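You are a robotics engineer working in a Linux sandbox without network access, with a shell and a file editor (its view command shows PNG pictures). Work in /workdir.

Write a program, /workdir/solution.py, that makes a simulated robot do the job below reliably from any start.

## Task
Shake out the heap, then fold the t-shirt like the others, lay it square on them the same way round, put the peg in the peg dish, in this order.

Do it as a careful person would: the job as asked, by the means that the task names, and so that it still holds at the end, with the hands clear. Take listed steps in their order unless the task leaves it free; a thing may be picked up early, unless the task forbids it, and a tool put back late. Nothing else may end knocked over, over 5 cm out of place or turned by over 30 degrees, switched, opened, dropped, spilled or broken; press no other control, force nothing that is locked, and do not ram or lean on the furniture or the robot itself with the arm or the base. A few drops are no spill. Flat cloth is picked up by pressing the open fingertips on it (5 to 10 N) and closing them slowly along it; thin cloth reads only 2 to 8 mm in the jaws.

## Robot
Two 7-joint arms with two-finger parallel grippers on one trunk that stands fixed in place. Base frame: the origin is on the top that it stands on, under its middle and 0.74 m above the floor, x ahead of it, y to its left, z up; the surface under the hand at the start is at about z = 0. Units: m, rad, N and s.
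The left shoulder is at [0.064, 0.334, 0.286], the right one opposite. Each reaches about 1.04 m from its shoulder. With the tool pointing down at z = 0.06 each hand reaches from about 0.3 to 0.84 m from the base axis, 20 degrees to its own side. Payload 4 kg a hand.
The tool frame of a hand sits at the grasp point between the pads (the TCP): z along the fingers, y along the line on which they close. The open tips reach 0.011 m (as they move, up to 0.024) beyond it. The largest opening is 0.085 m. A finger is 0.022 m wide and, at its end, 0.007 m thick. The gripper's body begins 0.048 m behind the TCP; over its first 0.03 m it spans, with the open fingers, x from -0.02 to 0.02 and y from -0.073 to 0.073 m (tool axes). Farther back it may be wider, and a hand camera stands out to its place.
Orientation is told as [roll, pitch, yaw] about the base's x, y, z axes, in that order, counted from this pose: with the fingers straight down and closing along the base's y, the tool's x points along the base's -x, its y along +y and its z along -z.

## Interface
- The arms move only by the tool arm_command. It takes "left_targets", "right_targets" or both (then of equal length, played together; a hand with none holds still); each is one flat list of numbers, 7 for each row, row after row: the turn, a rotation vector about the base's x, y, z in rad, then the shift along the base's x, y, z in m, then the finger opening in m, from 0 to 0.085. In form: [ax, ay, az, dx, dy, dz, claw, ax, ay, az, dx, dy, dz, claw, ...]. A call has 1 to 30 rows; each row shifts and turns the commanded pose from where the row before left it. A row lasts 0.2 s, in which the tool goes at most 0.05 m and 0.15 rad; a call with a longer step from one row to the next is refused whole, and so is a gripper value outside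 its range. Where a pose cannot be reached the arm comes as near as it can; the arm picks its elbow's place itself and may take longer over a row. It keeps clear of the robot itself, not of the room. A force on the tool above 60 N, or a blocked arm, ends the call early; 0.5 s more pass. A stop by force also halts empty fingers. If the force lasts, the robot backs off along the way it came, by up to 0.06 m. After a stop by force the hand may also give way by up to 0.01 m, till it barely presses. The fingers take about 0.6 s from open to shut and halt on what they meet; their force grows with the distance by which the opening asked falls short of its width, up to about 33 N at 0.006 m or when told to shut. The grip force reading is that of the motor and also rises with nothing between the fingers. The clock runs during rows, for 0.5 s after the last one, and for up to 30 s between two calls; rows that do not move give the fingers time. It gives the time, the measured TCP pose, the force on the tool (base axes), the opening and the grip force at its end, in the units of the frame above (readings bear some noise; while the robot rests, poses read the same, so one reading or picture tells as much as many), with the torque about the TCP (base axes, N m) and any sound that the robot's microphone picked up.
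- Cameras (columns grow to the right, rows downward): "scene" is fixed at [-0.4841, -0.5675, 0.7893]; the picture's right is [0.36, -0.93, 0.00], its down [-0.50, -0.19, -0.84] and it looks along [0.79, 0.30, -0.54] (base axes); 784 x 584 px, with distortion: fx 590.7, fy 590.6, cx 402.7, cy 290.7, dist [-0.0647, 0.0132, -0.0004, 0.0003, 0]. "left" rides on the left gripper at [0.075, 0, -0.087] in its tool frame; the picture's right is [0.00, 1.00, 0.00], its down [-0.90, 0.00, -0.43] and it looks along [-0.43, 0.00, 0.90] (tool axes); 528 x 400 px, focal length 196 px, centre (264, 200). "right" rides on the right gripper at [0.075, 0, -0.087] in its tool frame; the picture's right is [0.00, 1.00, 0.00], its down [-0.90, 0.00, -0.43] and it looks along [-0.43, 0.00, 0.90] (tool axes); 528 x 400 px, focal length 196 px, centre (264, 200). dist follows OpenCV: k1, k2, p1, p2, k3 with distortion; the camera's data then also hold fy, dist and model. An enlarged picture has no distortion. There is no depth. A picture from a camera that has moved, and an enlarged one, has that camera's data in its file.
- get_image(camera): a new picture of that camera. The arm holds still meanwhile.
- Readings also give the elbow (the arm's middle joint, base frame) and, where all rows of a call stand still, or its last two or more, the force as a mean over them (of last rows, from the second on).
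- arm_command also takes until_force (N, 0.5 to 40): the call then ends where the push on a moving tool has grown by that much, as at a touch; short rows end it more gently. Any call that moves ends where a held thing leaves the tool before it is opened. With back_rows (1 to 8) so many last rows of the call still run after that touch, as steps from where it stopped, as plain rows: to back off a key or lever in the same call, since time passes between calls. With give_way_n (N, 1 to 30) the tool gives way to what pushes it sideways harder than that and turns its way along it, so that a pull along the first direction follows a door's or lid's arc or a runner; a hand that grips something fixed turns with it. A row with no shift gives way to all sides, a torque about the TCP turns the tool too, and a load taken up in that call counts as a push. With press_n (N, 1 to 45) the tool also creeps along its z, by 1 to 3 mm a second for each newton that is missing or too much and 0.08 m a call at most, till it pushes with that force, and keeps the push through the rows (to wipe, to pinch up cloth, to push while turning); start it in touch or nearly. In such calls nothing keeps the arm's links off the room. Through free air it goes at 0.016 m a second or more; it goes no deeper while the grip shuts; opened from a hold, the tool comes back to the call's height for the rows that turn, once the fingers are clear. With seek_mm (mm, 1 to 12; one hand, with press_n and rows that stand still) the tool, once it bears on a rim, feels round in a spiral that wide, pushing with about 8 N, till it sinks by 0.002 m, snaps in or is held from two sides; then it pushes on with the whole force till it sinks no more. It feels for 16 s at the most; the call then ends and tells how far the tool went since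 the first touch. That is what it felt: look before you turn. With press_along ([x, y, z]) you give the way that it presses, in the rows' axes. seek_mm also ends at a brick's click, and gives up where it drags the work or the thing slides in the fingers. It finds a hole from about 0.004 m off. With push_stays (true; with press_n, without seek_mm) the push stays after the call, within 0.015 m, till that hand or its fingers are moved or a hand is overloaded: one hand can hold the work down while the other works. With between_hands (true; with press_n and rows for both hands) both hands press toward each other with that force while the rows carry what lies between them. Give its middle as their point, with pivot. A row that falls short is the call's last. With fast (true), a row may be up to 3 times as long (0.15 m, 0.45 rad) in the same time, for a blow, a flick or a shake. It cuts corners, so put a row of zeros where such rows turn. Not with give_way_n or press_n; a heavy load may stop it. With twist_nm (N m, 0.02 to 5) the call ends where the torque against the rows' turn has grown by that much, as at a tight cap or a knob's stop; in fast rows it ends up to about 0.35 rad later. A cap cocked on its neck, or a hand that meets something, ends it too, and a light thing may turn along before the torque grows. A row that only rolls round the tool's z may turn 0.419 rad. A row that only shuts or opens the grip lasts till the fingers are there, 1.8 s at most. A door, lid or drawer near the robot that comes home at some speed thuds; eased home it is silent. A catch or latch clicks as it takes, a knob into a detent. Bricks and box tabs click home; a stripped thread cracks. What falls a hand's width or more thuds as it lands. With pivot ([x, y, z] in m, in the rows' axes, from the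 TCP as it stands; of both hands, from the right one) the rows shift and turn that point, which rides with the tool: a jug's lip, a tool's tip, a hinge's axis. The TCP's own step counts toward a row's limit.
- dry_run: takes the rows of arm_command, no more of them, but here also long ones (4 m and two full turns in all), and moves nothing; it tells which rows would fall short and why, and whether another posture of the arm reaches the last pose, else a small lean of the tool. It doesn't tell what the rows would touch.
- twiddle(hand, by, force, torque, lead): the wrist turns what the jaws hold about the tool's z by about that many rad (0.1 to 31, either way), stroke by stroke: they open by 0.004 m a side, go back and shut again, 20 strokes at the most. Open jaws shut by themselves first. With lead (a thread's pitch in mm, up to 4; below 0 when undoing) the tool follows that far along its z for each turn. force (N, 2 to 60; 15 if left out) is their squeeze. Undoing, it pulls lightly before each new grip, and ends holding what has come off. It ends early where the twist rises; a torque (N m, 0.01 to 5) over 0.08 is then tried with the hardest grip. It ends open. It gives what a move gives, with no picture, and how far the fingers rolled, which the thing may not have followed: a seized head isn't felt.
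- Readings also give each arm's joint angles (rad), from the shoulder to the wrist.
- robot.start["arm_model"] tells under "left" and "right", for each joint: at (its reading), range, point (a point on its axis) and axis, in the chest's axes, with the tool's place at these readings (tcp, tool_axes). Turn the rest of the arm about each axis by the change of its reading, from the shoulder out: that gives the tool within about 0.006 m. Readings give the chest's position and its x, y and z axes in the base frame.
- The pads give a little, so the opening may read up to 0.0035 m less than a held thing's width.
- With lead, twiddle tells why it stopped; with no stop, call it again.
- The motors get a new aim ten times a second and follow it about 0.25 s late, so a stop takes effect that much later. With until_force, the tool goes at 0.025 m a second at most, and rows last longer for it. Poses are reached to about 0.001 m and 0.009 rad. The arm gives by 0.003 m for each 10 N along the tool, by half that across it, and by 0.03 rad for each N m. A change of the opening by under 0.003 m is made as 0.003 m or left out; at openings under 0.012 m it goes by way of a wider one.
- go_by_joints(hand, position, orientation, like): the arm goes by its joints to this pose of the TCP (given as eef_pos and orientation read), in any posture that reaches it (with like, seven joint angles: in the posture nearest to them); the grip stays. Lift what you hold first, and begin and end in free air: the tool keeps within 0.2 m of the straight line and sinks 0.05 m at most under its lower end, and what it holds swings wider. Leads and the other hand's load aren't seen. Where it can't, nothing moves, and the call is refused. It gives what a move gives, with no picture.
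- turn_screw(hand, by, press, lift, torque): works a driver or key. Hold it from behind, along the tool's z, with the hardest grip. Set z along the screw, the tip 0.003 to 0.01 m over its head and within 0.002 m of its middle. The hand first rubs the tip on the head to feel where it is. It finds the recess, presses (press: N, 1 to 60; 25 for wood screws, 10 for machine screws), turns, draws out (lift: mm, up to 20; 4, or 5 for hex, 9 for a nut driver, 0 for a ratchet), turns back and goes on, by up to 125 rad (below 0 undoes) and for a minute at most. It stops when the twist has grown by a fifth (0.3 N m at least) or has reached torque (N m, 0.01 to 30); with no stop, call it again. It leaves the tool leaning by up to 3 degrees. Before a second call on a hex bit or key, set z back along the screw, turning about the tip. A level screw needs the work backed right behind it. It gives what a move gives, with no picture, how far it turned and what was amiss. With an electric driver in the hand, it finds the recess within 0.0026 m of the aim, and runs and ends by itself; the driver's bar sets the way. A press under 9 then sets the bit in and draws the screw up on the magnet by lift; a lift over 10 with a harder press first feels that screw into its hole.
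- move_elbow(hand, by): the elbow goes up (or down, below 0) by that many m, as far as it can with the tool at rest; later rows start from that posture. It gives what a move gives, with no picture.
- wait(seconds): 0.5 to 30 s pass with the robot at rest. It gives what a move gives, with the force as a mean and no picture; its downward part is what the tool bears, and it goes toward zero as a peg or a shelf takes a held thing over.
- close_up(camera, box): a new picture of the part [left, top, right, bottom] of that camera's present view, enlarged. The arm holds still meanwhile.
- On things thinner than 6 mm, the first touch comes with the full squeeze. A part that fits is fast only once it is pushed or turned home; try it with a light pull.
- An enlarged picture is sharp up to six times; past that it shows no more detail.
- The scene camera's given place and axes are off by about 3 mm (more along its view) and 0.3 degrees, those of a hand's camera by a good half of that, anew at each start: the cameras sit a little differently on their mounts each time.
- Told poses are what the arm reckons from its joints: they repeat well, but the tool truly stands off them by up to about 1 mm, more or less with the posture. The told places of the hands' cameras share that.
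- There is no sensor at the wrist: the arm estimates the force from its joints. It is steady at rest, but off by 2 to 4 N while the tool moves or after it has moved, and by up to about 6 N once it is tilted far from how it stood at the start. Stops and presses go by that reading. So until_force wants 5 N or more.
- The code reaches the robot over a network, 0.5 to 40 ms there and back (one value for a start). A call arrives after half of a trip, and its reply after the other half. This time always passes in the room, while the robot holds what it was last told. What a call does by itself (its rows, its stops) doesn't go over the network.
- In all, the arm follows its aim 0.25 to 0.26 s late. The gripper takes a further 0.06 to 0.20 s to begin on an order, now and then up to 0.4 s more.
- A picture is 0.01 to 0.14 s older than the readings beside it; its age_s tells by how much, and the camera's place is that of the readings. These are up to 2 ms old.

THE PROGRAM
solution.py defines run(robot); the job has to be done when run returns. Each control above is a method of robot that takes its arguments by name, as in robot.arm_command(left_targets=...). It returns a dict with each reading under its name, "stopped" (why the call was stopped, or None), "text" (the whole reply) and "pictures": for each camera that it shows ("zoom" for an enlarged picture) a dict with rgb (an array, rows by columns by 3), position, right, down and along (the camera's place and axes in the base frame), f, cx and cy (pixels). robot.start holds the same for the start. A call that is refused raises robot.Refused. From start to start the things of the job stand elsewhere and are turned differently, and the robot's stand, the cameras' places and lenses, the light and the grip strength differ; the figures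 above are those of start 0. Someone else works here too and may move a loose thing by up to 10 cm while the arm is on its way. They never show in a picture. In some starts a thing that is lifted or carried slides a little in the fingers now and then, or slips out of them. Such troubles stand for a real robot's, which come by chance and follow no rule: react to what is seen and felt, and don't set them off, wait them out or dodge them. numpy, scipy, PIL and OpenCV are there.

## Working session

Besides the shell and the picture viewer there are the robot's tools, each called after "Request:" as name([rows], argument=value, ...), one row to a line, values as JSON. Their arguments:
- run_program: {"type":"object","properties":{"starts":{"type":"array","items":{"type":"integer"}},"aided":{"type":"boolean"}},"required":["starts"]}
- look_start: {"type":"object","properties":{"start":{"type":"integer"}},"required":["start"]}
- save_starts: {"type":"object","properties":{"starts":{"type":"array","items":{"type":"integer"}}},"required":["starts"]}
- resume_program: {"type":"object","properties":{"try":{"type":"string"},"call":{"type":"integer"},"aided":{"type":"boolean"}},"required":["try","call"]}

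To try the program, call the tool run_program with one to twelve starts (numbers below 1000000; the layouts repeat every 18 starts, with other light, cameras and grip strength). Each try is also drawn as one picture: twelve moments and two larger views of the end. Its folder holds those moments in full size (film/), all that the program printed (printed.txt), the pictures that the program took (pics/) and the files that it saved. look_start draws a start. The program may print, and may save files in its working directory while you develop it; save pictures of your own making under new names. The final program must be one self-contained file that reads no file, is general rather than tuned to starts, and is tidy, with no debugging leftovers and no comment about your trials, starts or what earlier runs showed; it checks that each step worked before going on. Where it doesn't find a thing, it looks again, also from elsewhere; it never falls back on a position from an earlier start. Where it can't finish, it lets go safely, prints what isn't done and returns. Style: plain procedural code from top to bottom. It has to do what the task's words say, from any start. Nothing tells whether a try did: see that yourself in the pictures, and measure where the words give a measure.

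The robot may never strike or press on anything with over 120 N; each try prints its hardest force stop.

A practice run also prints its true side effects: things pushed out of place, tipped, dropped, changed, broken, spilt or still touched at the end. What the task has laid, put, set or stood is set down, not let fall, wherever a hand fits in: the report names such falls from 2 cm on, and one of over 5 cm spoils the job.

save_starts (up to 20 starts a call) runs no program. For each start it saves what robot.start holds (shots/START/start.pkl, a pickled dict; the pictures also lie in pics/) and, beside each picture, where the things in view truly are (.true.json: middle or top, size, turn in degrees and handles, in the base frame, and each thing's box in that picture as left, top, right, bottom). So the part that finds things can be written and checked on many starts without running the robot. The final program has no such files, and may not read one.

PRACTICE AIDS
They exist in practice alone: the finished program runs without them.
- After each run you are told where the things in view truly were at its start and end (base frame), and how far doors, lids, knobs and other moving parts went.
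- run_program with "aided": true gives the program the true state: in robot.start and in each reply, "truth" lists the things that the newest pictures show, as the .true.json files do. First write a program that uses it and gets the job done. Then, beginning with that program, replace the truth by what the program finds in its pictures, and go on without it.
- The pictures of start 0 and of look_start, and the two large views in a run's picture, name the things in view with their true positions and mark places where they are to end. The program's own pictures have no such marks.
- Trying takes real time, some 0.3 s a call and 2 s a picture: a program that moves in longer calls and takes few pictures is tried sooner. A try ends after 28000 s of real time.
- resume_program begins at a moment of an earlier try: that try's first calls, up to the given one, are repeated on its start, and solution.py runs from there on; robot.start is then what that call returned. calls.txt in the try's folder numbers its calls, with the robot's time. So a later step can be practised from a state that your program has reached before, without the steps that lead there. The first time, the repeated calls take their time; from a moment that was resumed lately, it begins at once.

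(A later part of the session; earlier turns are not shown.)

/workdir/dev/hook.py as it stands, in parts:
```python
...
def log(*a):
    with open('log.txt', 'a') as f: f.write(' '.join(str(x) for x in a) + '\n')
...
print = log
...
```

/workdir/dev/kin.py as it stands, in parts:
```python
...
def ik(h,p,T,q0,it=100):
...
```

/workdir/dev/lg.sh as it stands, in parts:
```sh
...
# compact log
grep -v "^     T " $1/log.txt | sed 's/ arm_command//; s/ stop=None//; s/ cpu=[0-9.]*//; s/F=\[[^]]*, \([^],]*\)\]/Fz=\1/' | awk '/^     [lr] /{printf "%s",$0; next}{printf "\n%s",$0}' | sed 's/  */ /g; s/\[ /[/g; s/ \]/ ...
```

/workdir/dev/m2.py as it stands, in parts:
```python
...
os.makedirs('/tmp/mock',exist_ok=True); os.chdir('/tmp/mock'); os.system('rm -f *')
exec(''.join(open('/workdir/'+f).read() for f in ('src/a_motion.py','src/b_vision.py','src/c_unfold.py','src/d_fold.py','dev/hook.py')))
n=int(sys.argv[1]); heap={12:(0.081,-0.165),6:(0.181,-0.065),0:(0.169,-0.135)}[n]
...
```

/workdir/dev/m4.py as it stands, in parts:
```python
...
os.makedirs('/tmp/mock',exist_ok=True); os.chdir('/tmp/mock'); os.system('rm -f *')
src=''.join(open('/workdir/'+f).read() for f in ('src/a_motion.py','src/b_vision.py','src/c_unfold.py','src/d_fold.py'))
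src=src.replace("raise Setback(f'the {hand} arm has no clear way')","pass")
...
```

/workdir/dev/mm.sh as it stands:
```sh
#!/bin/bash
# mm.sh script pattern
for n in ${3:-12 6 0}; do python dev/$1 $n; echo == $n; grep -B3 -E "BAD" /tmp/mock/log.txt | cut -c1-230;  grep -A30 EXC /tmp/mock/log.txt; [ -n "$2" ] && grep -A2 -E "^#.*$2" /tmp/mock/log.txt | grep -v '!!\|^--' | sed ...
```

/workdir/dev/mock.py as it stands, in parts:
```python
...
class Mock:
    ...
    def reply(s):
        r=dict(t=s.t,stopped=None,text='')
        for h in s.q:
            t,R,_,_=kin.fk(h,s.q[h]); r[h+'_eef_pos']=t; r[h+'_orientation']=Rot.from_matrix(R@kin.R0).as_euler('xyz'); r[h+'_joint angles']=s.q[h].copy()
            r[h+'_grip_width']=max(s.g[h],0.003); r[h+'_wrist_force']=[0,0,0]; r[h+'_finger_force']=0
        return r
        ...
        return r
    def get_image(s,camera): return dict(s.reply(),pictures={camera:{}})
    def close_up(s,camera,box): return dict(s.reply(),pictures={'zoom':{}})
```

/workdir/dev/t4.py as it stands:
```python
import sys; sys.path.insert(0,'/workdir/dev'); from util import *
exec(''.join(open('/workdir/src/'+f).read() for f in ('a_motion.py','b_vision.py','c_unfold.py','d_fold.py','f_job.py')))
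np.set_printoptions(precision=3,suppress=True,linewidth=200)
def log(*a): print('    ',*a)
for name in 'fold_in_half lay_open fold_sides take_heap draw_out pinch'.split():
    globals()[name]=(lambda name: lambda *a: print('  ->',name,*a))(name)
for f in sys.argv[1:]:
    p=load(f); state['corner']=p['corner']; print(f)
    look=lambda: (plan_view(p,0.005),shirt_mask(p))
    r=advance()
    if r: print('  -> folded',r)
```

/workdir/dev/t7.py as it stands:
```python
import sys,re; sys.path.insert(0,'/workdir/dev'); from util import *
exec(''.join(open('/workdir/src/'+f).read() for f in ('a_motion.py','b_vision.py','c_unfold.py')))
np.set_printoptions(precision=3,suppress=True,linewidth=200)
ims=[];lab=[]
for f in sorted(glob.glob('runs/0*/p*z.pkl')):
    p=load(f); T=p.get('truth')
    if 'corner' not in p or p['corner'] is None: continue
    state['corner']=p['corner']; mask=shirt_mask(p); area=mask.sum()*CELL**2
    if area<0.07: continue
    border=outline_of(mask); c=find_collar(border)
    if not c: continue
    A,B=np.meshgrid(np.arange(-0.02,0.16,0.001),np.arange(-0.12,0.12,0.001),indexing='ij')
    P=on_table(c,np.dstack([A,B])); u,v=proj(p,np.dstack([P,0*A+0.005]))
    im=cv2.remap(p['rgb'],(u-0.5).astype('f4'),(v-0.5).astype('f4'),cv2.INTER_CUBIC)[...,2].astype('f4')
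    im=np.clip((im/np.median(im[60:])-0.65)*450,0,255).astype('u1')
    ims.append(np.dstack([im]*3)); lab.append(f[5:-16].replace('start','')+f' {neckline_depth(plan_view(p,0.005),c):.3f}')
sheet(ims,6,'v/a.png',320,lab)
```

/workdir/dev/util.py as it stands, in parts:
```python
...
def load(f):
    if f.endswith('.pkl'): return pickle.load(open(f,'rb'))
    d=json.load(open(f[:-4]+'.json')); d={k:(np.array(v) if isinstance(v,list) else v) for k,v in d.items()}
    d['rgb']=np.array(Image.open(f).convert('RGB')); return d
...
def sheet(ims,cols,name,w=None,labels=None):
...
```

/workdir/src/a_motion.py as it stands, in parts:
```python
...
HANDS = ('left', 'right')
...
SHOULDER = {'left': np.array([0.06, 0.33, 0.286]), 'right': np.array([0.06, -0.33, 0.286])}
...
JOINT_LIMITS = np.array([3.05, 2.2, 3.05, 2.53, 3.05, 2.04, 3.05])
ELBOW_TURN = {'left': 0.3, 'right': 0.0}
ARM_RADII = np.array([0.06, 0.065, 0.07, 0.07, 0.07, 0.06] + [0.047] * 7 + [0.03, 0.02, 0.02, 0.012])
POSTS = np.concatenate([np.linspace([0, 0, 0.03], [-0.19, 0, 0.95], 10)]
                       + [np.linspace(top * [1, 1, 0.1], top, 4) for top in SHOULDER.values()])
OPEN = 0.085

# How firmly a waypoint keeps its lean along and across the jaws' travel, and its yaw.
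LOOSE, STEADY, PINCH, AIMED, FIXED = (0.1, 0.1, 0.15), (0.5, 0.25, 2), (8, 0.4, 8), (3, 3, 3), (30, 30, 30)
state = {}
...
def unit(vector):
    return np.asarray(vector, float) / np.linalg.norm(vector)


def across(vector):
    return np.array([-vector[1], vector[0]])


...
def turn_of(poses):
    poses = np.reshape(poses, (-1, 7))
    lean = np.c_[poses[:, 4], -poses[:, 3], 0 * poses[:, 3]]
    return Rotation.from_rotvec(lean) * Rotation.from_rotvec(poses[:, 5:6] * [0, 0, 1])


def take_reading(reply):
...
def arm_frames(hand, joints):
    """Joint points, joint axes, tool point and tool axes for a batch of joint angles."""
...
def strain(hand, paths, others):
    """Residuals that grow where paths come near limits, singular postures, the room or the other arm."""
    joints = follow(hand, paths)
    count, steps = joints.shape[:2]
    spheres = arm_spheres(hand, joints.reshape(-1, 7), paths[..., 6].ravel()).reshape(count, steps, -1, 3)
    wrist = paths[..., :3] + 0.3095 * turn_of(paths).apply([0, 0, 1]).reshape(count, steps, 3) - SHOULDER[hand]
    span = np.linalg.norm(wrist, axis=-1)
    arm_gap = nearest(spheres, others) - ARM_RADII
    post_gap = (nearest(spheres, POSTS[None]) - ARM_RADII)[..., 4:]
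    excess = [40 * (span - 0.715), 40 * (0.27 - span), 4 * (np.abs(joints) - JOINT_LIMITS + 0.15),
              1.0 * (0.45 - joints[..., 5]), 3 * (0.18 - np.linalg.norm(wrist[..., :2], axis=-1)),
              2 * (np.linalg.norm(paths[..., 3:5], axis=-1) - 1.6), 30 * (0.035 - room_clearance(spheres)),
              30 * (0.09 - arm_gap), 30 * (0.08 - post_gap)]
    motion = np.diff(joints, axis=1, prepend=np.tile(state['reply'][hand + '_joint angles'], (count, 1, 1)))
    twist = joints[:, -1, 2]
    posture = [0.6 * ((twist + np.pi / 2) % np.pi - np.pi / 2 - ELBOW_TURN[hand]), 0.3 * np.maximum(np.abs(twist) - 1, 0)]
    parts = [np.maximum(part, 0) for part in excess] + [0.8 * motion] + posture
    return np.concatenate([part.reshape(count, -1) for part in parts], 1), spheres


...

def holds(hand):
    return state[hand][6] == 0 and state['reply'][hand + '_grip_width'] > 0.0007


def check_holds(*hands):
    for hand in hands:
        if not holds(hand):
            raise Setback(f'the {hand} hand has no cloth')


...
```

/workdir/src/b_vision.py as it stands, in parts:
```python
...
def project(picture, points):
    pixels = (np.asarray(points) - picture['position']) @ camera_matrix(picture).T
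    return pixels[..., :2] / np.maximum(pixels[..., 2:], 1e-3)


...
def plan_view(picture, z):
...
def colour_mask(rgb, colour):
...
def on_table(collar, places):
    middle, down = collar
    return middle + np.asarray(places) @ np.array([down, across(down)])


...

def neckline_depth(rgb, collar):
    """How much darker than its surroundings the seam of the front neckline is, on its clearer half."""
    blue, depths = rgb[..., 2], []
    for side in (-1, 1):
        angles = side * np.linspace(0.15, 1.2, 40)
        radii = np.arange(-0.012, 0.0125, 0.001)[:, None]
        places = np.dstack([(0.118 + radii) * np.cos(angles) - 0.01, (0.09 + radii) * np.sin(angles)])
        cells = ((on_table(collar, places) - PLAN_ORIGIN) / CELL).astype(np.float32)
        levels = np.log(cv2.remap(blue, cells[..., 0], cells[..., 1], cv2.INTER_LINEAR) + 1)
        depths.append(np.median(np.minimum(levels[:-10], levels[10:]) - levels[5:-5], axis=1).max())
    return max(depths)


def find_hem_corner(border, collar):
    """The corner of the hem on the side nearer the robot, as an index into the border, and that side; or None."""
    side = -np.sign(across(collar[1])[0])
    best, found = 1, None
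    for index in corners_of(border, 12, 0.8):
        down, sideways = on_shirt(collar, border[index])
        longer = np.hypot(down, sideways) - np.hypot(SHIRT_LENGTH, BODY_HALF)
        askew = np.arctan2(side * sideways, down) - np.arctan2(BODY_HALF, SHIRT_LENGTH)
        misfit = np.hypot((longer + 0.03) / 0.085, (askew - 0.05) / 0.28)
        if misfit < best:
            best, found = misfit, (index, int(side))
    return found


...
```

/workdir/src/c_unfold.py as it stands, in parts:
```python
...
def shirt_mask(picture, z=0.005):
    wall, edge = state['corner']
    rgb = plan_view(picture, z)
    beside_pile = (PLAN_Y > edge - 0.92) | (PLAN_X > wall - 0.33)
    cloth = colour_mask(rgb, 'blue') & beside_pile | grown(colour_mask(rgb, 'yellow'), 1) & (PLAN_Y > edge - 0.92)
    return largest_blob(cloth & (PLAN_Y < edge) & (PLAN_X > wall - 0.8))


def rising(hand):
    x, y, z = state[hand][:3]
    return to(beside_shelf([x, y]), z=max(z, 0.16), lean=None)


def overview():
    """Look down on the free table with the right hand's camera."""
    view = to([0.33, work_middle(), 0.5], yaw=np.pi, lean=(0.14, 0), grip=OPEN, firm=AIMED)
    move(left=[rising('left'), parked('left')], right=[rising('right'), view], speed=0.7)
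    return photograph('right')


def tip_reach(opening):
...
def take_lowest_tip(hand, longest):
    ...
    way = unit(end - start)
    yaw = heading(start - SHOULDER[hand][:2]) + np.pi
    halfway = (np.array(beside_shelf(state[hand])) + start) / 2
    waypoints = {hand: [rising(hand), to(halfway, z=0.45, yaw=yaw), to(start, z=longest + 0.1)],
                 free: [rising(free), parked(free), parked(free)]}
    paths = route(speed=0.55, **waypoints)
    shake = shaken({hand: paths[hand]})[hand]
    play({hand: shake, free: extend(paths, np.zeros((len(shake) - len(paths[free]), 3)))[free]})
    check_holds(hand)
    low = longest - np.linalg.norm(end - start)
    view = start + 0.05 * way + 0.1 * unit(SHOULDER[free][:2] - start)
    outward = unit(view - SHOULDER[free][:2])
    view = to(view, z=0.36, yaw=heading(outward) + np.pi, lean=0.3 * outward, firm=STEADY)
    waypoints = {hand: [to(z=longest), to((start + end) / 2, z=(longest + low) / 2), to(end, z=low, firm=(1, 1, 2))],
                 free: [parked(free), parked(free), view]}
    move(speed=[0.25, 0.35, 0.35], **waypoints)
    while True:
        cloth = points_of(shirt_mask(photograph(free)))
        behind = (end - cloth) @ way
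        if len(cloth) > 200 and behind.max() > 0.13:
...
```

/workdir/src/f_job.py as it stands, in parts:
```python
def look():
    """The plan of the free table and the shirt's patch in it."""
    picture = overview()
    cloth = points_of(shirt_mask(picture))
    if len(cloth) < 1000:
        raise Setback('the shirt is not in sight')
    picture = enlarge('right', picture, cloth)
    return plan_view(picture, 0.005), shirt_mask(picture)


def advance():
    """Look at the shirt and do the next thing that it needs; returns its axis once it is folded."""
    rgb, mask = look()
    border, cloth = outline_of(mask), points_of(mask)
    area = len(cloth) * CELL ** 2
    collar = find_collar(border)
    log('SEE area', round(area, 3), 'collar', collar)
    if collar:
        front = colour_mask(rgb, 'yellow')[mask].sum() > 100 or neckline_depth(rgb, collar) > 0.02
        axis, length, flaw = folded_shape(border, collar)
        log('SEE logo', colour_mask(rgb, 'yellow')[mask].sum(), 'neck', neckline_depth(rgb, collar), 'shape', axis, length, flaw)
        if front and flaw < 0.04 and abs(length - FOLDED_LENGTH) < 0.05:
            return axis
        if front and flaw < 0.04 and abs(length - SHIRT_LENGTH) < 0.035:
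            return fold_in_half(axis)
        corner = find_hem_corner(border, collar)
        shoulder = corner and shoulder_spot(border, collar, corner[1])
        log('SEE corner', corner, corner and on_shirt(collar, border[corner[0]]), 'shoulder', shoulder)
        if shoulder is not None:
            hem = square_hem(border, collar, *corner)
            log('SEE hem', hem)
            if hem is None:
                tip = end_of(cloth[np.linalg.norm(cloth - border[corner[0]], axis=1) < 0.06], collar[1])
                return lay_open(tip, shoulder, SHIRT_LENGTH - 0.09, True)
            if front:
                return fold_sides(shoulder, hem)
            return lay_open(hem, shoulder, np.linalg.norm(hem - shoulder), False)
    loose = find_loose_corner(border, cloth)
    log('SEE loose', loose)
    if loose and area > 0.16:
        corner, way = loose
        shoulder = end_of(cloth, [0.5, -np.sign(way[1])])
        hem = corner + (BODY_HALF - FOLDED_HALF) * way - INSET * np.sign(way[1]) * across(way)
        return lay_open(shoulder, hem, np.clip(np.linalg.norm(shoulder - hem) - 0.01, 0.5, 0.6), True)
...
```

View /workdir/v/a.png

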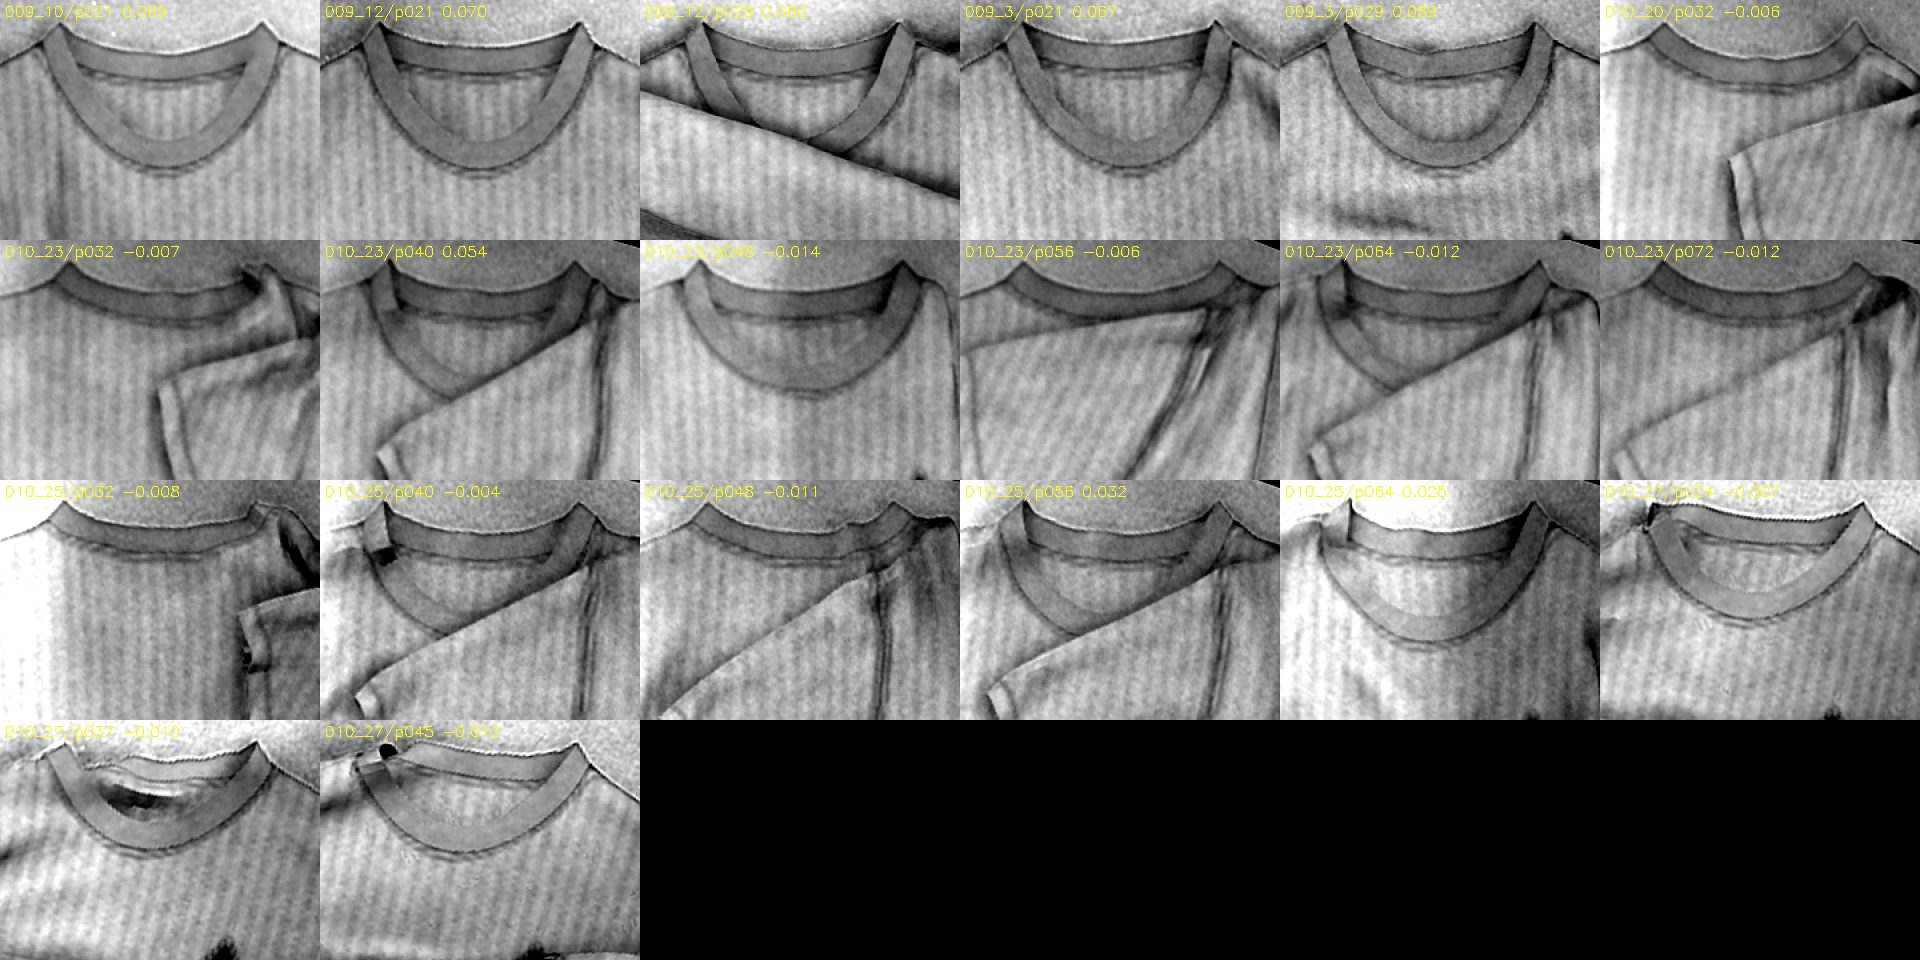

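```bash
cd /workdir; python - <<'EOF'
s=open('src/b_vision.py').read()
old=s[s.index("def neckline_depth"):s.index("def find_hem_corner")]
new='''def neckline_depth(picture, collar, side):
    """How much darker than its surroundings the seam of the front neckline is on one side."""
    blue = cv2.GaussianBlur(picture['rgb'][..., 2].astype(np.float32), (0, 0), 0.6)
    share, depths = np.linspace(0.35, 0.8, 40), []
    for drop in np.arange(0.08, 0.126, 0.005):
        sideways = side * (0.088 * share + np.arange(-0.02, 0.0205, 0.001)[:, None])
        points = on_table(collar, np.dstack([drop * (1 - share ** 2) + 0 * sideways, sideways]))
        pixels = project(picture, np.dstack([points, 0 * sideways + 0.005])).astype(np.float32)
        levels = np.log(cv2.remap(blue, pixels[..., 0], pixels[..., 1], cv2.INTER_LINEAR) + 1)
        depths.append(np.percentile((levels[:-12] + levels[12:]) / 2 - levels[6:-6], 25, axis=1).max())
    return max(depths)


'''
s=s.replace(old,new); open('src/b_vision.py','w').write(s)
s=open('dev/t7.py').read()
s=s.replace("{neckline_depth(plan_view(p,0.005),c):.3f}","{neckline_depth(p,c,-1):.3f} {neckline_depth(p,c,1):.3f}").replace("sheet(ims","print('\\n'.join(lab)); sheet(ims")
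open('dev/t7.py','w').write(s)
EOF
python dev/t7.py
```

```text
009_10/p021 0.089 0.079
009_12/p021 0.086 0.086
009_12/p029 0.022 0.094
009_3/p021 0.088 0.066
009_3/p029 0.111 0.107
010_20/p032 -0.011 -0.009
010_23/p032 -0.013 -0.007
010_23/p040 0.068 0.001
010_23/p048 0.057 0.058
010_23/p056 -0.013 0.033
010_23/p064 0.023 -0.008
010_23/p072 -0.006 0.007
010_25/p032 -0.010 -0.015
010_25/p040 0.062 0.001
010_25/p048 -0.009 -0.004
010_25/p056 0.027 0.020
010_25/p064 0.012 0.108
010_27/p024 0.063 0.084
010_27/p037 0.075 0.025
010_27/p045 0.044 0.042
```

```bash
cd /workdir; python - <<'EOF'
s=open('src/f_job.py').read()
s=s.replace("    return plan_view(picture, 0.005), shirt_mask(picture)\n","    return picture, shirt_mask(picture)\n")
s=s.replace("    rgb, mask = look()","    picture, mask = look()")
s=s.replace("front = colour_mask(rgb, 'yellow')[mask].sum() > 100 or neckline_depth(rgb, collar) > 0.02","logo = colour_mask(plan_view(picture, 0.005), 'yellow')[mask].sum() > 100")
s=s.replace("log('SEE logo', colour_mask(rgb, 'yellow')[mask].sum(), 'neck', neckline_depth(rgb, collar), 'shape', axis, length, flaw)","log('SEE logo', logo, 'shape', axis, length, flaw)")
s=s.replace("if front and flaw","if logo and flaw")
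s=s.replace("            log('SEE hem', hem)\n","            log('SEE hem', hem, 'neck', neckline_depth(picture, collar, corner[1]))\n")
s=s.replace("            if front:\n","            if logo or neckline_depth(picture, collar, corner[1]) > 0.01:\n")
open('src/f_job.py','w').write(s)
s=open('dev/t4.py').read()
s=s.replace("(plan_view(p,0.005),shirt_mask(p))","(p,shirt_mask(p))")
open('dev/t4.py','w').write(s)
EOF
python dev/t4.py runs/010_start2[357]/p0{24,37,45,48,64}*z.pkl runs/010_start20/p0{32,64}*z.pkl 2>&1 | grep -v "^Trace" | cut -c1-200; ls runs/010_start2[357]/p0{24,37,45,48,64}*z.pkl 2>/dev/null >/tmp/l; python dev/t4.py $(cat /tmp/l) runs/010_start20/p0{32,64}*z.pkl | cut -c1-200
python - <<'EOF'
import sys; sys.path.insert(0,'/workdir/dev'); from util import *
ims=[top(load(f),0.005,(0.2,0.7),(-0.5,0.35),0.001) for f in ('runs/010_start23/p048_look_rightz.pkl','runs/010_start25/p064_look_rightz.pkl')]
sheet(ims,2,'v/a.png')
EOF
```

```text
runs/010_start23/p024_look_rightz.pkl
     SEE area 0.191 collar None
     SEE loose (array([ 0.343, -0.17 ]), array([ 0.798, -0.603]))
  -> lay_open [0.662 0.341] [ 0.433 -0.221] 0.5966358054367046 True
runs/010_start25/p024_look_rightz.pkl
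     SEE area 0.196 collar None
     SEE loose (array([ 0.331, -0.207]), array([ 0.763, -0.647]))
  -> lay_open [0.683 0.281] [ 0.417 -0.262] 0.5947868540792384 True
runs/010_start27/p024_look_rightz.pkl
     SEE area 0.169 collar (array([0.26 , 0.103]), array([ 0.859, -0.511]))
     SEE logo True shape (array([0.303, 0.174]), array([ 0.42 , -0.908])) 0.5524675829807417 0.15266813860113418
     SEE corner (np.int64(0), -1) [ 0.559 -0.319] shoulder [ 0.238 -0.05 ]
     SEE hem None neck 0.06327021
  -> lay_open [ 0.567 -0.434] [ 0.238 -0.05 ] 0.5860000000000001 True
runs/010_start27/p037_look_rightz.pkl
     SEE area 0.19 collar (array([0.289, 0.115]), array([ 0.855, -0.518]))
     SEE logo True shape (array([0.299, 0.132]), array([ 0.567, -0.824])) 0.4710137260160927 0.18055310160237828
     SEE corner (np.int64(11), -1) [ 0.544 -0.346] shoulder [ 0.249 -0.028]
     SEE hem None neck 0.0748837
  -> lay_open [ 0.552 -0.46 ] [ 0.249 -0.028] 0.5860000000000001 True
runs/010_start27/p045_look_rightz.pkl
     SEE area 0.143 collar (array([ 0.337, -0.065]), array([ 0.966, -0.259]))
     SEE logo True shape (array([ 0.337, -0.065]), array([ 0.966, -0.259])) 0.2383225993485637 1
     SEE corner None None shoulder None
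     SEE loose None
  -> pinch {'right': (array([ 0.36 , -0.556]), np.float64(2.4959833090181736))}
  -> draw_out right 0.78
runs/010_start23/p048_look_rightz.pkl
     SEE area 0.179 collar (array([0.444, 0.268]), array([ 0.013, -1.   ]))
     SEE logo True shape (array([0.439, 0.268]), array([ 0.015, -1.   ])) 0.6825471328061032 0.02414932034023043
  -> fold_in_half (array([0.439, 0.268]), array([ 0.015, -1.   ]))
runs/010_start25/p048_look_rightz.pkl
     SEE area 0.258 collar (array([0.562, 0.244]), array([-0.055, -0.998]))
     SEE logo False shape (array([0.46 , 0.249]), array([ 0.065, -0.998])) 0.6894313667350287 0.1291481584661092
     SEE corner (np.int64(918), -1) [ 0.697 -0.212] shoulder [0.416 0.199]
     SEE hem [ 0.411 -0.426] neck -0.0092417
  -> lay_open [ 0.411 -0.426] [0.416 0.199] 0.6249711401489079 False
runs/010_start23/p064_look_rightz.pkl
     SEE area 0.254 collar (array([0.548, 0.28 ]), array([ 0.066, -0.998]))
     SEE logo False shape (array([0.444, 0.273]), array([ 0.093, -0.996])) 0.6683064193020334 0.11919142746512104
     SEE corner (np.int64(900), -1) [ 0.658 -0.277] shoulder [0.408 0.23 ]
     SEE hem [ 0.412 -0.38 ] neck 0.023310304
  -> fold_sides [0.408 0.23 ] [ 0.412 -0.38 ]
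runs/010_start25/p064_look_rightz.pkl
     SEE area 0.182 collar (array([0.425, 0.216]), array([ 0.096, -0.995]))
     SEE logo True shape (array([0.432, 0.217]), array([ 0.029, -1.   ])) 0.6842082624236998 0.01662295470111491
  -> fold_in_half (array([0.432, 0.217]), array([ 0.029, -1.   ]))
runs/010_start20/p032_look_rightz.pkl
     SEE area 0.254 collar (array([0.54, 0.27]), array([ 0.015, -1.   ]))
     SEE logo False shape (array([0.441, 0.269]), array([ 0.107, -0.994])) 0.6646337690438994 0.13972565181929306
     SEE corner (np.int64(1087), -1) [ 0.675 -0.211] shoulder [0.398 0.225]
     SEE hem [ 0.443 -0.38 ] neck -0.011402369
  -> lay_open [ 0.443 -0.38 ] [0.398 0.225] 0.607153843584836 False
runs/010_start20/p064_look_rightz.pkl
     SEE area 0.162 collar None
     SEE loose (array([ 0.331, -0.154]), array([ 0.725, -0.688]))
  -> lay_open [0.657 0.333] [ 0.414 -0.214] 0.5882941089602417 True
runs/010_start23/p024_look_rightz.pkl
     SEE area 0.191 collar None
     SEE loose (array([ 0.343, -0.17 ]), array([ 0.798, -0.603]))
  -> lay_open [0.662 0.341] [ 0.433 -0.221] 0.5966358054367046 True
runs/010_start23/p048_look_rightz.pkl
     SEE area 0.179 collar (array([0.444, 0.268]), array([ 0.013, -1.   ]))
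     SEE logo True shape (array([0.439, 0.268]), array([ 0.015, -1.   ])) 0.6825471328061032 0.02414932034023043
  -> fold_in_half (array([0.439, 0.268]), array([ 0.015, -1.   ]))
runs/010_start23/p064_look_rightz.pkl
     SEE area 0.254 collar (array([0.548, 0.28 ]), array([ 0.066, -0.998]))
     SEE logo False shape (array([0.444, 0.273]), array([ 0.093, -0.996])) 0.6683064193020334 0.11919142746512104
     SEE corner (np.int64(900), -1) [ 0.658 -0.277] shoulder [0.408 0.23 ]
     SEE hem [ 0.412 -0.38 ] neck 0.023310304
  -> fold_sides [0.408 0.23 ] [ 0.412 -0.38 ]
runs/010_start25/p024_look_rightz.pkl
     SEE area 0.196 collar None
     SEE loose (array([ 0.331, -0.207]), array([ 0.763, -0.647]))
  -> lay_open [0.683 0.281] [ 0.417 -0.262] 0.5947868540792384 True
runs/010_start25/p048_look_rightz.pkl
     SEE area 0.258 collar (array([0.562, 0.244]), array([-0.055, -0.998]))
     SEE logo False shape (array([0.46 , 0.249]), array([ 0.065, -0.998])) 0.6894313667350287 0.1291481584661092
     SEE corner (np.int64(918), -1) [ 0.697 -0.212] shoulder [0.416 0.199]
     SEE hem [ 0.411 -0.426] neck -0.0092417
  -> lay_open [ 0.411 -0.426] [0.416 0.199] 0.6249711401489079 False
runs/010_start25/p064_look_rightz.pkl
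     SEE area 0.182 collar (array([0.425, 0.216]), array([ 0.096, -0.995]))
     SEE logo True shape (array([0.432, 0.217]), array([ 0.029, -1.   ])) 0.6842082624236998 0.01662295470111491
  -> fold_in_half (array([0.432, 0.217]), array([ 0.029, -1.   ]))
runs/010_start27/p024_look_rightz.pkl
     SEE area 0.169 collar (array([0.26 , 0.103]), array([ 0.859, -0.511]))
     SEE logo True shape (array([0.303, 0.174]), array([ 0.42 , -0.908])) 0.5524675829807417 0.15266813860113418
     SEE corner (np.int64(0), -1) [ 0.559 -0.319] shoulder [ 0.238 -0.05 ]
     SEE hem None neck 0.06327021
  -> lay_open [ 0.567 -0.434] [ 0.238 -0.05 ] 0.5860000000000001 True
runs/010_start27/p037_look_rightz.pkl
     SEE area 0.19 collar (array([0.289, 0.115]), array([ 0.855, -0.518]))
     SEE logo True shape (array([0.299, 0.132]), array([ 0.567, -0.824])) 0.4710137260160927 0.18055310160237828
     SEE corner (np.int64(11), -1) [ 0.544 -0.346] shoulder [ 0.249 -0.028]
     SEE hem None neck 0.0748837
  -> lay_open [ 0.552 -0.46 ] [ 0.249 -0.028] 0.5860000000000001 True
runs/010_start27/p045_look_rightz.pkl
     SEE area 0.143 collar (array([ 0.337, -0.065]), array([ 0.966, -0.259]))
     SEE logo True shape (array([ 0.337, -0.065]), array([ 0.966, -0.259])) 0.2383225993485637 1
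     SEE corner None None shoulder None
     SEE loose None
  -> pinch {'right': (array([ 0.36 , -0.556]), np.float64(2.4959833090181736))}
  -> draw_out right 0.78
runs/010_start20/p032_look_rightz.pkl
     SEE area 0.254 collar (array([0.54, 0.27]), array([ 0.015, -1.   ]))
     SEE logo False shape (array([0.441, 0.269]), array([ 0.107, -0.994])) 0.6646337690438994 0.13972565181929306
     SEE corner (np.int64(1087), -1) [ 0.675 -0.211] shoulder [0.398 0.225]
     SEE hem [ 0.443 -0.38 ] neck -0.011402369
  -> lay_open [ 0.443 -0.38 ] [0.398 0.225] 0.607153843584836 False
runs/010_start20/p064_look_rightz.pkl
     SEE area 0.162 collar None
     SEE loose (array([ 0.331, -0.154]), array([ 0.725, -0.688]))
  -> lay_open [0.657 0.333] [ 0.414 -0.214] 0.5882941089602417 True
```

View /workdir/v/a.png

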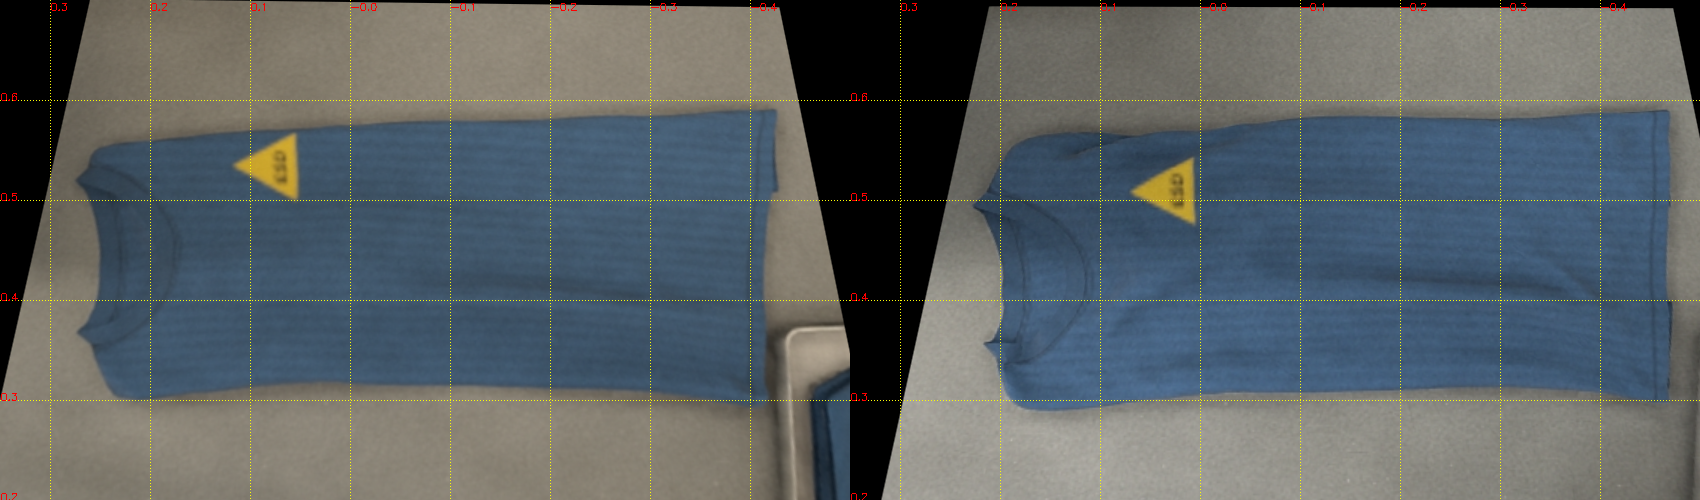

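```bash
cd /workdir; python - <<'EOF'
s=open('src/a_motion.py').read()
s=s.replace("def holds(hand):",'''def settle_elbow(hand):
    """Bring the elbow of a resting arm back to its usual side; the left one leans away from the shelf."""
    like, wanted = RESTING[hand]
    elbow = arm_frames(hand, np.array([state['reply'][hand + '_joint angles']]))[0][0, 3] - SHOULDER[hand]
    if abs(elbow[:2] @ across(unit((state[hand][:3] - SHOULDER[hand])[:2])) - wanted) > 0.04:
        take_reading(state['robot'].go_by_joints(hand=hand, position=state[hand][:3].tolist(), like=like,
                                                 orientation=turn_of(state[hand])[0].as_euler('xyz').tolist()))


def holds(hand):''')
s=s.replace("OPEN = 0.085\n","OPEN = 0.085\nRESTING = {'left': ([1.9, 0.22, 1.22, 1.56, -0.32, 1.8, 0.5], -0.08), 'right': ([0.6, 0, 0, 1.27, 0.1, 1.77, -0.65], 0)}\n")
s=s.replace("""    twist = joints[:, -1, 2]
    posture = [0.6 * ((twist + np.pi / 2) % np.pi - np.pi / 2 - ELBOW_TURN[hand]), 0.3 * np.maximum(np.abs(twist) - 1, 0)]
""","""    outward = wrist[:, -1, :2] / np.linalg.norm(wrist[:, -1, :2], axis=1, keepdims=True)
    elbow = spheres[:, -1, 5, :2] - SHOULDER[hand][:2]
    posture = [2.5 * (outward[:, 0] * elbow[:, 1] - outward[:, 1] * elbow[:, 0] - RESTING[hand][1])]
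""")
s=s.replace("ELBOW_TURN = {'left': 0.3, 'right': 0.0}\n","")
open('src/a_motion.py','w').write(s)
s=open('src/c_unfold.py').read()
s=s.replace("""right=[rising('right'), view], speed=0.7)
""","""right=[rising('right'), view], speed=0.7)
    for hand in HANDS:
        settle_elbow(hand)
""")
s=s.replace("""    check_holds(hand)
    low = longest""","""    check_holds(hand)
    if free == 'left':
        settle_elbow(free)
    low = longest""")
open('src/c_unfold.py','w').write(s)
s=open('dev/mock.py').read()
s=s.replace("    def get_image","""    def go_by_joints(s,hand,position,orientation,like):
        T=Rot.from_euler('xyz',orientation).as_matrix()@kin.R0; q,e=kin.ik(hand,np.array(position),T,like); d=abs(q-s.q[hand]).max(); s.t+=d/1.0+0.5; s.q[hand]=q
        r=s.reply(); r[f'ok swing {d:.2f} e={e:.3f}']=''; return r
    def get_image""")
open('dev/mock.py','w').write(s)
EOF
dev/mm.sh m2.py "settle" | cut -c1-250 | sed 's/attempt>//; s/\[[0-9]*s t=/[t=/; s/cpu=[0-9.]*//; s/F=.*q=/q=/'
```

```text
== 12
#23 [t=51.5 ] arm_command lay_open>pinch_pair>pinch rows=11 stop=None 
     l [0.554 0.241 0.021] o=[0.32 0.59 1.07] q=[1.05 1.06 0.79 1.77 0.   0.53 1.5 ] 
     r [ 0.274 -0.274  0.021] o=[-0.14 -0.25  4.21] q=[0.55 0.62 0.11 2.39 0.27 0.39 0.36]
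     !! BAD dt=3.1 arm=0.121 {'left': {'err': 0.0, 'room': 0.038, 'j6': 0.534, 'lim': 0.5}, 'right': {'err': 0.0, 'room': 0.085, 'j6': 0.386, 'lim': 0.143}}
--
#54 [t=123.8 ] arm_command fold_in_half>pinch_across>pinch rows=11 stop=None 
     l [ 0.287 -0.184  0.021] o=[ 0.   -0.02  3.14] q=[ 1.62  1.07  0.91  1.46 -0.93  1.06 -0.49] 
     r [ 0.545 -0.184  0.023] o=[ 0.38 -0.    3.14] q=[ 0.31  0.73 -0.09  2.03  1.42  0.2  -1.75]
     !! BAD dt=3.6 arm=0.123 {'left': {'err': 0.0, 'room': 0.086, 'j6': 0.556, 'lim': 0.327}, 'right': {'err': 0.0, 'room': 0.032, 'j6': 0.202, 'lim': 0.366}}
--
     l [0.574 0.    0.4  ] o=[ 0.43 -0.5   1.57] q=[ 2.9  -0.39  2.2   1.45  0.18  0.81  0.93] 
     r [ 0.574 -0.258  0.4  ] o=[ 0.46 -0.02  1.57] q=[-0.12  0.19 -0.4   1.46  0.23  1.07 -1.89]
     !! ok dt=4.6 arm=0.152 {'left': {'err': 0.0, 'room': 0.024, 'j6': 0.633, 'lim': 0.121}, 'right': {'err': 0.0, 'room': 0.027, 'j6': 0.272, 'lim': 0.504}}
BAD setback the left arm has no clear way
#57 [t=132.2 ] arm_command let_go rows=6 stop=None 
     l [0.554 0.023 0.442] o=[ 0.43 -0.5   1.57] q=[ 2.78 -0.31  2.13  1.41  0.09  0.92  1.  ] 
     r [ 0.552 -0.257  0.448] o=[ 0.46 -0.02  1.57] q=[-0.13  0.14 -0.41  1.37  0.2   1.21 -1.86]
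     !! BAD dt=1.7 arm=0.258 {'left': {'err': 0.0, 'room': 0.008, 'j6': 0.811, 'lim': 0.146}, 'right': {'err': 0.0, 'room': 0.011, 'j6': 1.067, 'lim': 0.834}}
--
     r [ 0.33  -0.149  0.5  ] o=[ 0.14 -0.01  3.13] q=[ 0.   -0.   -0.66  1.25  0.09  1.78 -0.65]
     !! ok dt=1.7 arm=0.241 {'left': {'err': 0.0, 'room': 0.031, 'j6': 0.875, 'lim': 0.177}, 'right': {'err': 0.0, 'room': 0.034, 'j6': 1.206, 'lim': 0.258}}
#59 [t=133.9 ] get_image overview>photograph
BAD setback the left arm has no clear way

#3 [t=4.9 ] go_by_joints take_heap>overview>settle_elbow rows=0 l [0.19 0.066 0.38 ] o=[-0.26 0.26 1.99] q=[ 1.87 0.34 1.21 1.48 -0.27 1.91 0.49] 
#21 [t=48.4 ] go_by_joints overview>settle_elbow rows=0 l [0.19 0.066 0.38 ] o=[-0.02 0.09 2. ] q=[ 2.35 -0.01 1.23 1.63 0.03 1.61 0.03] 
#29 [t=67.9 ] go_by_joints overview>settle_elbow rows=0 l [0.19 0.066 0.38 ] o=[-0.07 0.09 2. ] q=[ 2.28 0.02 1.25 1.62 -0.04 1.62 0.12] 
#44 [t=102.0 ] go_by_joints overview>settle_elbow rows=0 l [0.19 0.066 0.38 ] o=[ 0.07 -0.06 2. ] q=[ 2.28 -0.24 0.88 1.75 0.24 1.47 -0.28] 
#52 [t=120.2 ] go_by_joints overview>settle_elbow rows=0 l [0.19 0.066 0.38 ] o=[-0.18 0.2 1.99] q=[ 2. 0.24 1.23 1.53 -0.21 1.8 0.38]
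== 6
#24 [t=53.3 ] arm_command lay_open>pinch_pair>pinch rows=16 stop=None 
     l [0.652 0.347 0.021] o=[0.32 0.59 4.22] q=[ 0.89  1.3   1.17  1.6  -0.79  0.63 -0.8 ] 
     r [ 0.372 -0.168  0.02 ] o=[-0.08 -0.15  4.21] q=[0.63 0.69 0.11 2.03 0.03 0.57 0.51]
     !! BAD dt=3.7 arm=0.119 {'left': {'err': 0.0, 'room': 0.022, 'j6': 0.191, 'lim': 0.392}, 'right': {'err': 0.0, 'room': 0.085, 'j6': 0.575, 'lim': 0.258}}
--
#33 [t=77.1 ] arm_command lay_open>pinch_pair>pinch rows=10 stop=None 
     l [0.372 0.172 0.02 ] o=[ 0.15 -0.14  2.06] q=[ 3.05 -0.69  2.57  2.39  1.76  0.27 -1.  ] 
     r [ 0.652 -0.343  0.021] o=[ 0.11 -0.2   2.07] q=[ 0.2   0.92  0.21  1.43  0.05  0.71 -1.19]
     !! BAD dt=3.0 arm=0.314 {'left': {'err': 0.0, 'room': 0.005, 'j6': 0.236, 'lim': -0.004}, 'right': {'err': 0.0, 'room': 0.037, 'j6': 0.71, 'lim': 0.387}}
#34 [t=79.4 ] arm_command lay_open>pinch_pair>pinch rows=9 stop=None 
     l [0.372 0.172 0.028] o=[ 0.15 -0.14  2.06] q=[ 3.05 -0.66  2.58  2.39  1.66  0.25 -0.91] 
     r [ 0.652 -0.343  0.028] o=[ 0.11 -0.2   2.07] q=[ 0.2   0.91  0.21  1.42  0.05  0.72 -1.19]
     !! BAD dt=2.3 arm=0.523 {'left': {'err': 0.0, 'room': 0.005, 'j6': 0.251, 'lim': -0.004}, 'right': {'err': 0.0, 'room': 0.038, 'j6': 0.71, 'lim': 1.104}}
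--
     l [0.159 0.262 0.588] o=[0.67 1.06 2.92] q=[ 2.87  0.7   2.1   1.65  0.71  1.9  -0.16] 
     r [ 0.159 -0.318  0.69 ] o=[1.16 0.36 1.96] q=[ 0.19 -0.96  0.13  1.48 -0.14  1.42 -1.3 ]
     !! ok dt=5.0 arm=0.364 {'left': {'err': 0.0, 'room': 0.021, 'j6': 0.252, 'lim': 0.005}, 'right': {'err': 0.0, 'room': 0.04, 'j6': 0.732, 'lim': 0.51}}
BAD setback the left arm has no clear way
--
#49 [t=113.0 ] arm_command fold_sides>pinch_pair>pinch rows=12 stop=None 
     l [0.372 0.252 0.023] o=[0.15 0.15 1.54] q=[ 2.97 -0.75  2.39  2.39  1.5   0.69 -0.25] 
     r [ 0.352 -0.348  0.021] o=[-0.01 -0.03  1.54] q=[ 0.14  0.58  0.24  2.36 -0.44  0.23 -1.12]
     !! BAD dt=3.1 arm=0.256 {'left': {'err': 0.0, 'room': 0.002, 'j6': 0.688, 'lim': 0.079}, 'right': {'err': 0.0, 'room': 0.087, 'j6': 0.234, 'lim': 0.166}}
#50 [t=115.1 ] arm_command fold_sides>pinch_pair>pinch rows=8 stop=None 
     l [0.372 0.252 0.027] o=[0.15 0.15 1.54] q=[ 2.96 -0.74  2.38  2.38  1.47  0.69 -0.23] 
     r [ 0.352 -0.348  0.026] o=[-0.01 -0.03  1.54] q=[ 0.16  0.57  0.25  2.36 -0.43  0.25 -1.13]
     !! BAD dt=2.1 arm=0.540 {'left': {'err': 0.0, 'room': 0.002, 'j6': 0.688, 'lim': 0.079}, 'right': {'err': 0.0, 'room': 0.087, 'j6': 0.234, 'lim': 0.166}}
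--
#60 [t=141.1 ] arm_command fold_in_half rows=13 stop=None 
     l [0.265 0.106 0.034] o=[-0.12 -0.36  1.56] q=[ 3.05 -0.7   2.51  2.47  0.5   0.04  0.67] 
     r [ 0.265 -0.152  0.034] o=[-0.24 -0.22  1.57] q=[ 0.77  0.65  0.07  2.12 -0.04  0.7  -2.24]
     !! BAD dt=3.1 arm=0.252 {'left': {'err': 0.0, 'room': 0.022, 'j6': 0.042, 'lim': 0.003}, 'right': {'err': 0.0, 'room': 0.055, 'j6': 0.697, 'lim': 0.407}}
#61 [t=144.8 ] arm_command fold_in_half>lay_down_fold rows=7 stop=None 
     l [0.227 0.105 0.084] o=[-0.12 -0.36  1.56] q=[ 2.98 -0.5   2.35  2.53 -0.07  0.16  1.1 ] 
     r [ 0.225 -0.152  0.083] o=[-0.24 -0.22  1.57] q=[ 0.84  0.49  0.06  2.18 -0.06  0.79 -2.31]
     !! BAD dt=3.8 arm=0.249 {'left': {'err': 0.009, 'room': 0.022, 'j6': 0.025, 'lim': -0.004}, 'right': {'err': 0.0, 'room': 0.089, 'j6': 0.677, 'lim': 0.327}}
--
     r [ 0.33  -0.043  0.5  ] o=[0.15 0.01 3.13] q=[ 0.75  0.16 -0.2   1.08  0.16  1.81 -0.91]
     !! ok dt=2.1 arm=0.175 {'left': {'err': 0.0, 'room': 0.043, 'j6': 0.294, 'lim': 0.056}, 'right': {'err': 0.0, 'room': 0.149, 'j6': 0.858, 'lim': 0.233}}
#63 [t=146.9 ] get_image overview>photograph
BAD setback the left arm has no clear way

#3 [t=5.1 ] go_by_joints take_heap>overview>settle_elbow rows=0 l [0.19 0.12 0.38] o=[-0.17 0.13 1.99] q=[ 2.24 -0.11 1.21 1.68 0.01 1.7 0.11] 
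#7 [t=14.3 ] go_by_joints draw_out>take_lowest_tip>settle_elbow rows=0 l [0.19 0.12 0.38] o=[0.06 0.27 2. ] q=[ 2.43 -0.07 1.17 1.69 0.2 1.72 -0.13] 
#22 [t=49.6 ] go_by_joints overview>settle_elbow rows=0 l [0.19 0.12 0.38] o=[-0.32 -0.01 1.99] q=[ 2.06 -0.12 1.22 1.71 -0.14 1.68 0.3 ] 
#30 [t=71.4 ] go_by_joints overview>settle_elbow rows=0 l [0.19 0.12 0.38] o=[-0.03 -0.09 1.99] q=[ 2.1 -0.38 0.76 1.83 0.22 1.51 -0.23] 
#31 [t=74.2 ] go_by_joints overview>settle_elbow rows=0 r [ 0.33 -0.043 0.5 ] o=[0.17 0.06 3.15] q=[ 0.76 0.12 -0.15 1.13 0.11 1.74 -0.87] 
#38 [t=89.1 ] go_by_joints overview>settle_elbow rows=0 l [0.19 0.12 0.38] o=[0.38 0.6 2.05] q=[ 2.43 0.32 1.24 1.68 0.28 1.76 -0.06] 
#39 [t=90.4 ] go_by_joints overview>settle_elbow rows=0 r [ 0.33 -0.043 0.5 ] o=[0.14 0.07 3.16] q=[ 0.75 0.13 -0.14 1.12 0.09 1.75 -0.85] 
#47 [t=109.9 ] go_by_joints overview>settle_elbow rows=0 l [0.19 0.12 0.38] o=[-0.01 -0.08 1.99] q=[ 2.12 -0.37 0.75 1.83 0.23 1.52 -0.25] 
#55 [t=128.9 ] go_by_joints overview>settle_elbow rows=0 l [0.19 0.12 0.38] o=[-0.12 0.17 2. ] q=[ 2.31 -0.1 1.21 1.68 0.07 1.7 0.04]
== 0
#23 [t=49.8 ] arm_command lay_open>pinch_pair>pinch rows=11 stop=None 
     l [0.646 0.237 0.021] o=[0.31 0.58 1.07] q=[0.83 1.1  0.66 1.45 0.12 0.7  1.48] 
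     r [ 0.366 -0.278  0.021] o=[-0.12 -0.23  4.21] q=[0.47 0.67 0.19 2.14 0.12 0.53 0.65]
     !! BAD dt=2.9 arm=0.121 {'left': {'err': 0.0, 'room': 0.038, 'j6': 0.698, 'lim': 0.247}, 'right': {'err': 0.0, 'room': 0.085, 'j6': 0.531, 'lim': 0.308}}

#3 [t=5.0 ] go_by_joints take_heap>overview>settle_elbow rows=0 l [0.19 0.062 0.38 ] o=[-0.28 0.23 1.99] q=[ 1.84 0.34 1.21 1.48 -0.3 1.91 0.51] 
#7 [t=13.2 ] go_by_joints draw_out>take_lowest_tip>settle_elbow rows=0 l [0.19 0.062 0.38 ] o=[-0.21 0.08 2. ] q=[ 2.04 0.15 1.25 1.58 -0.23 1.71 0.35] 
#50 [t=120.0 ] go_by_joints overview>settle_elbow rows=0 l [0.19 0.062 0.38 ] o=[-0.19 0.19 1.99] q=[ 1.98 0.25 1.23 1.53 -0.23 1.8 0.39]
```

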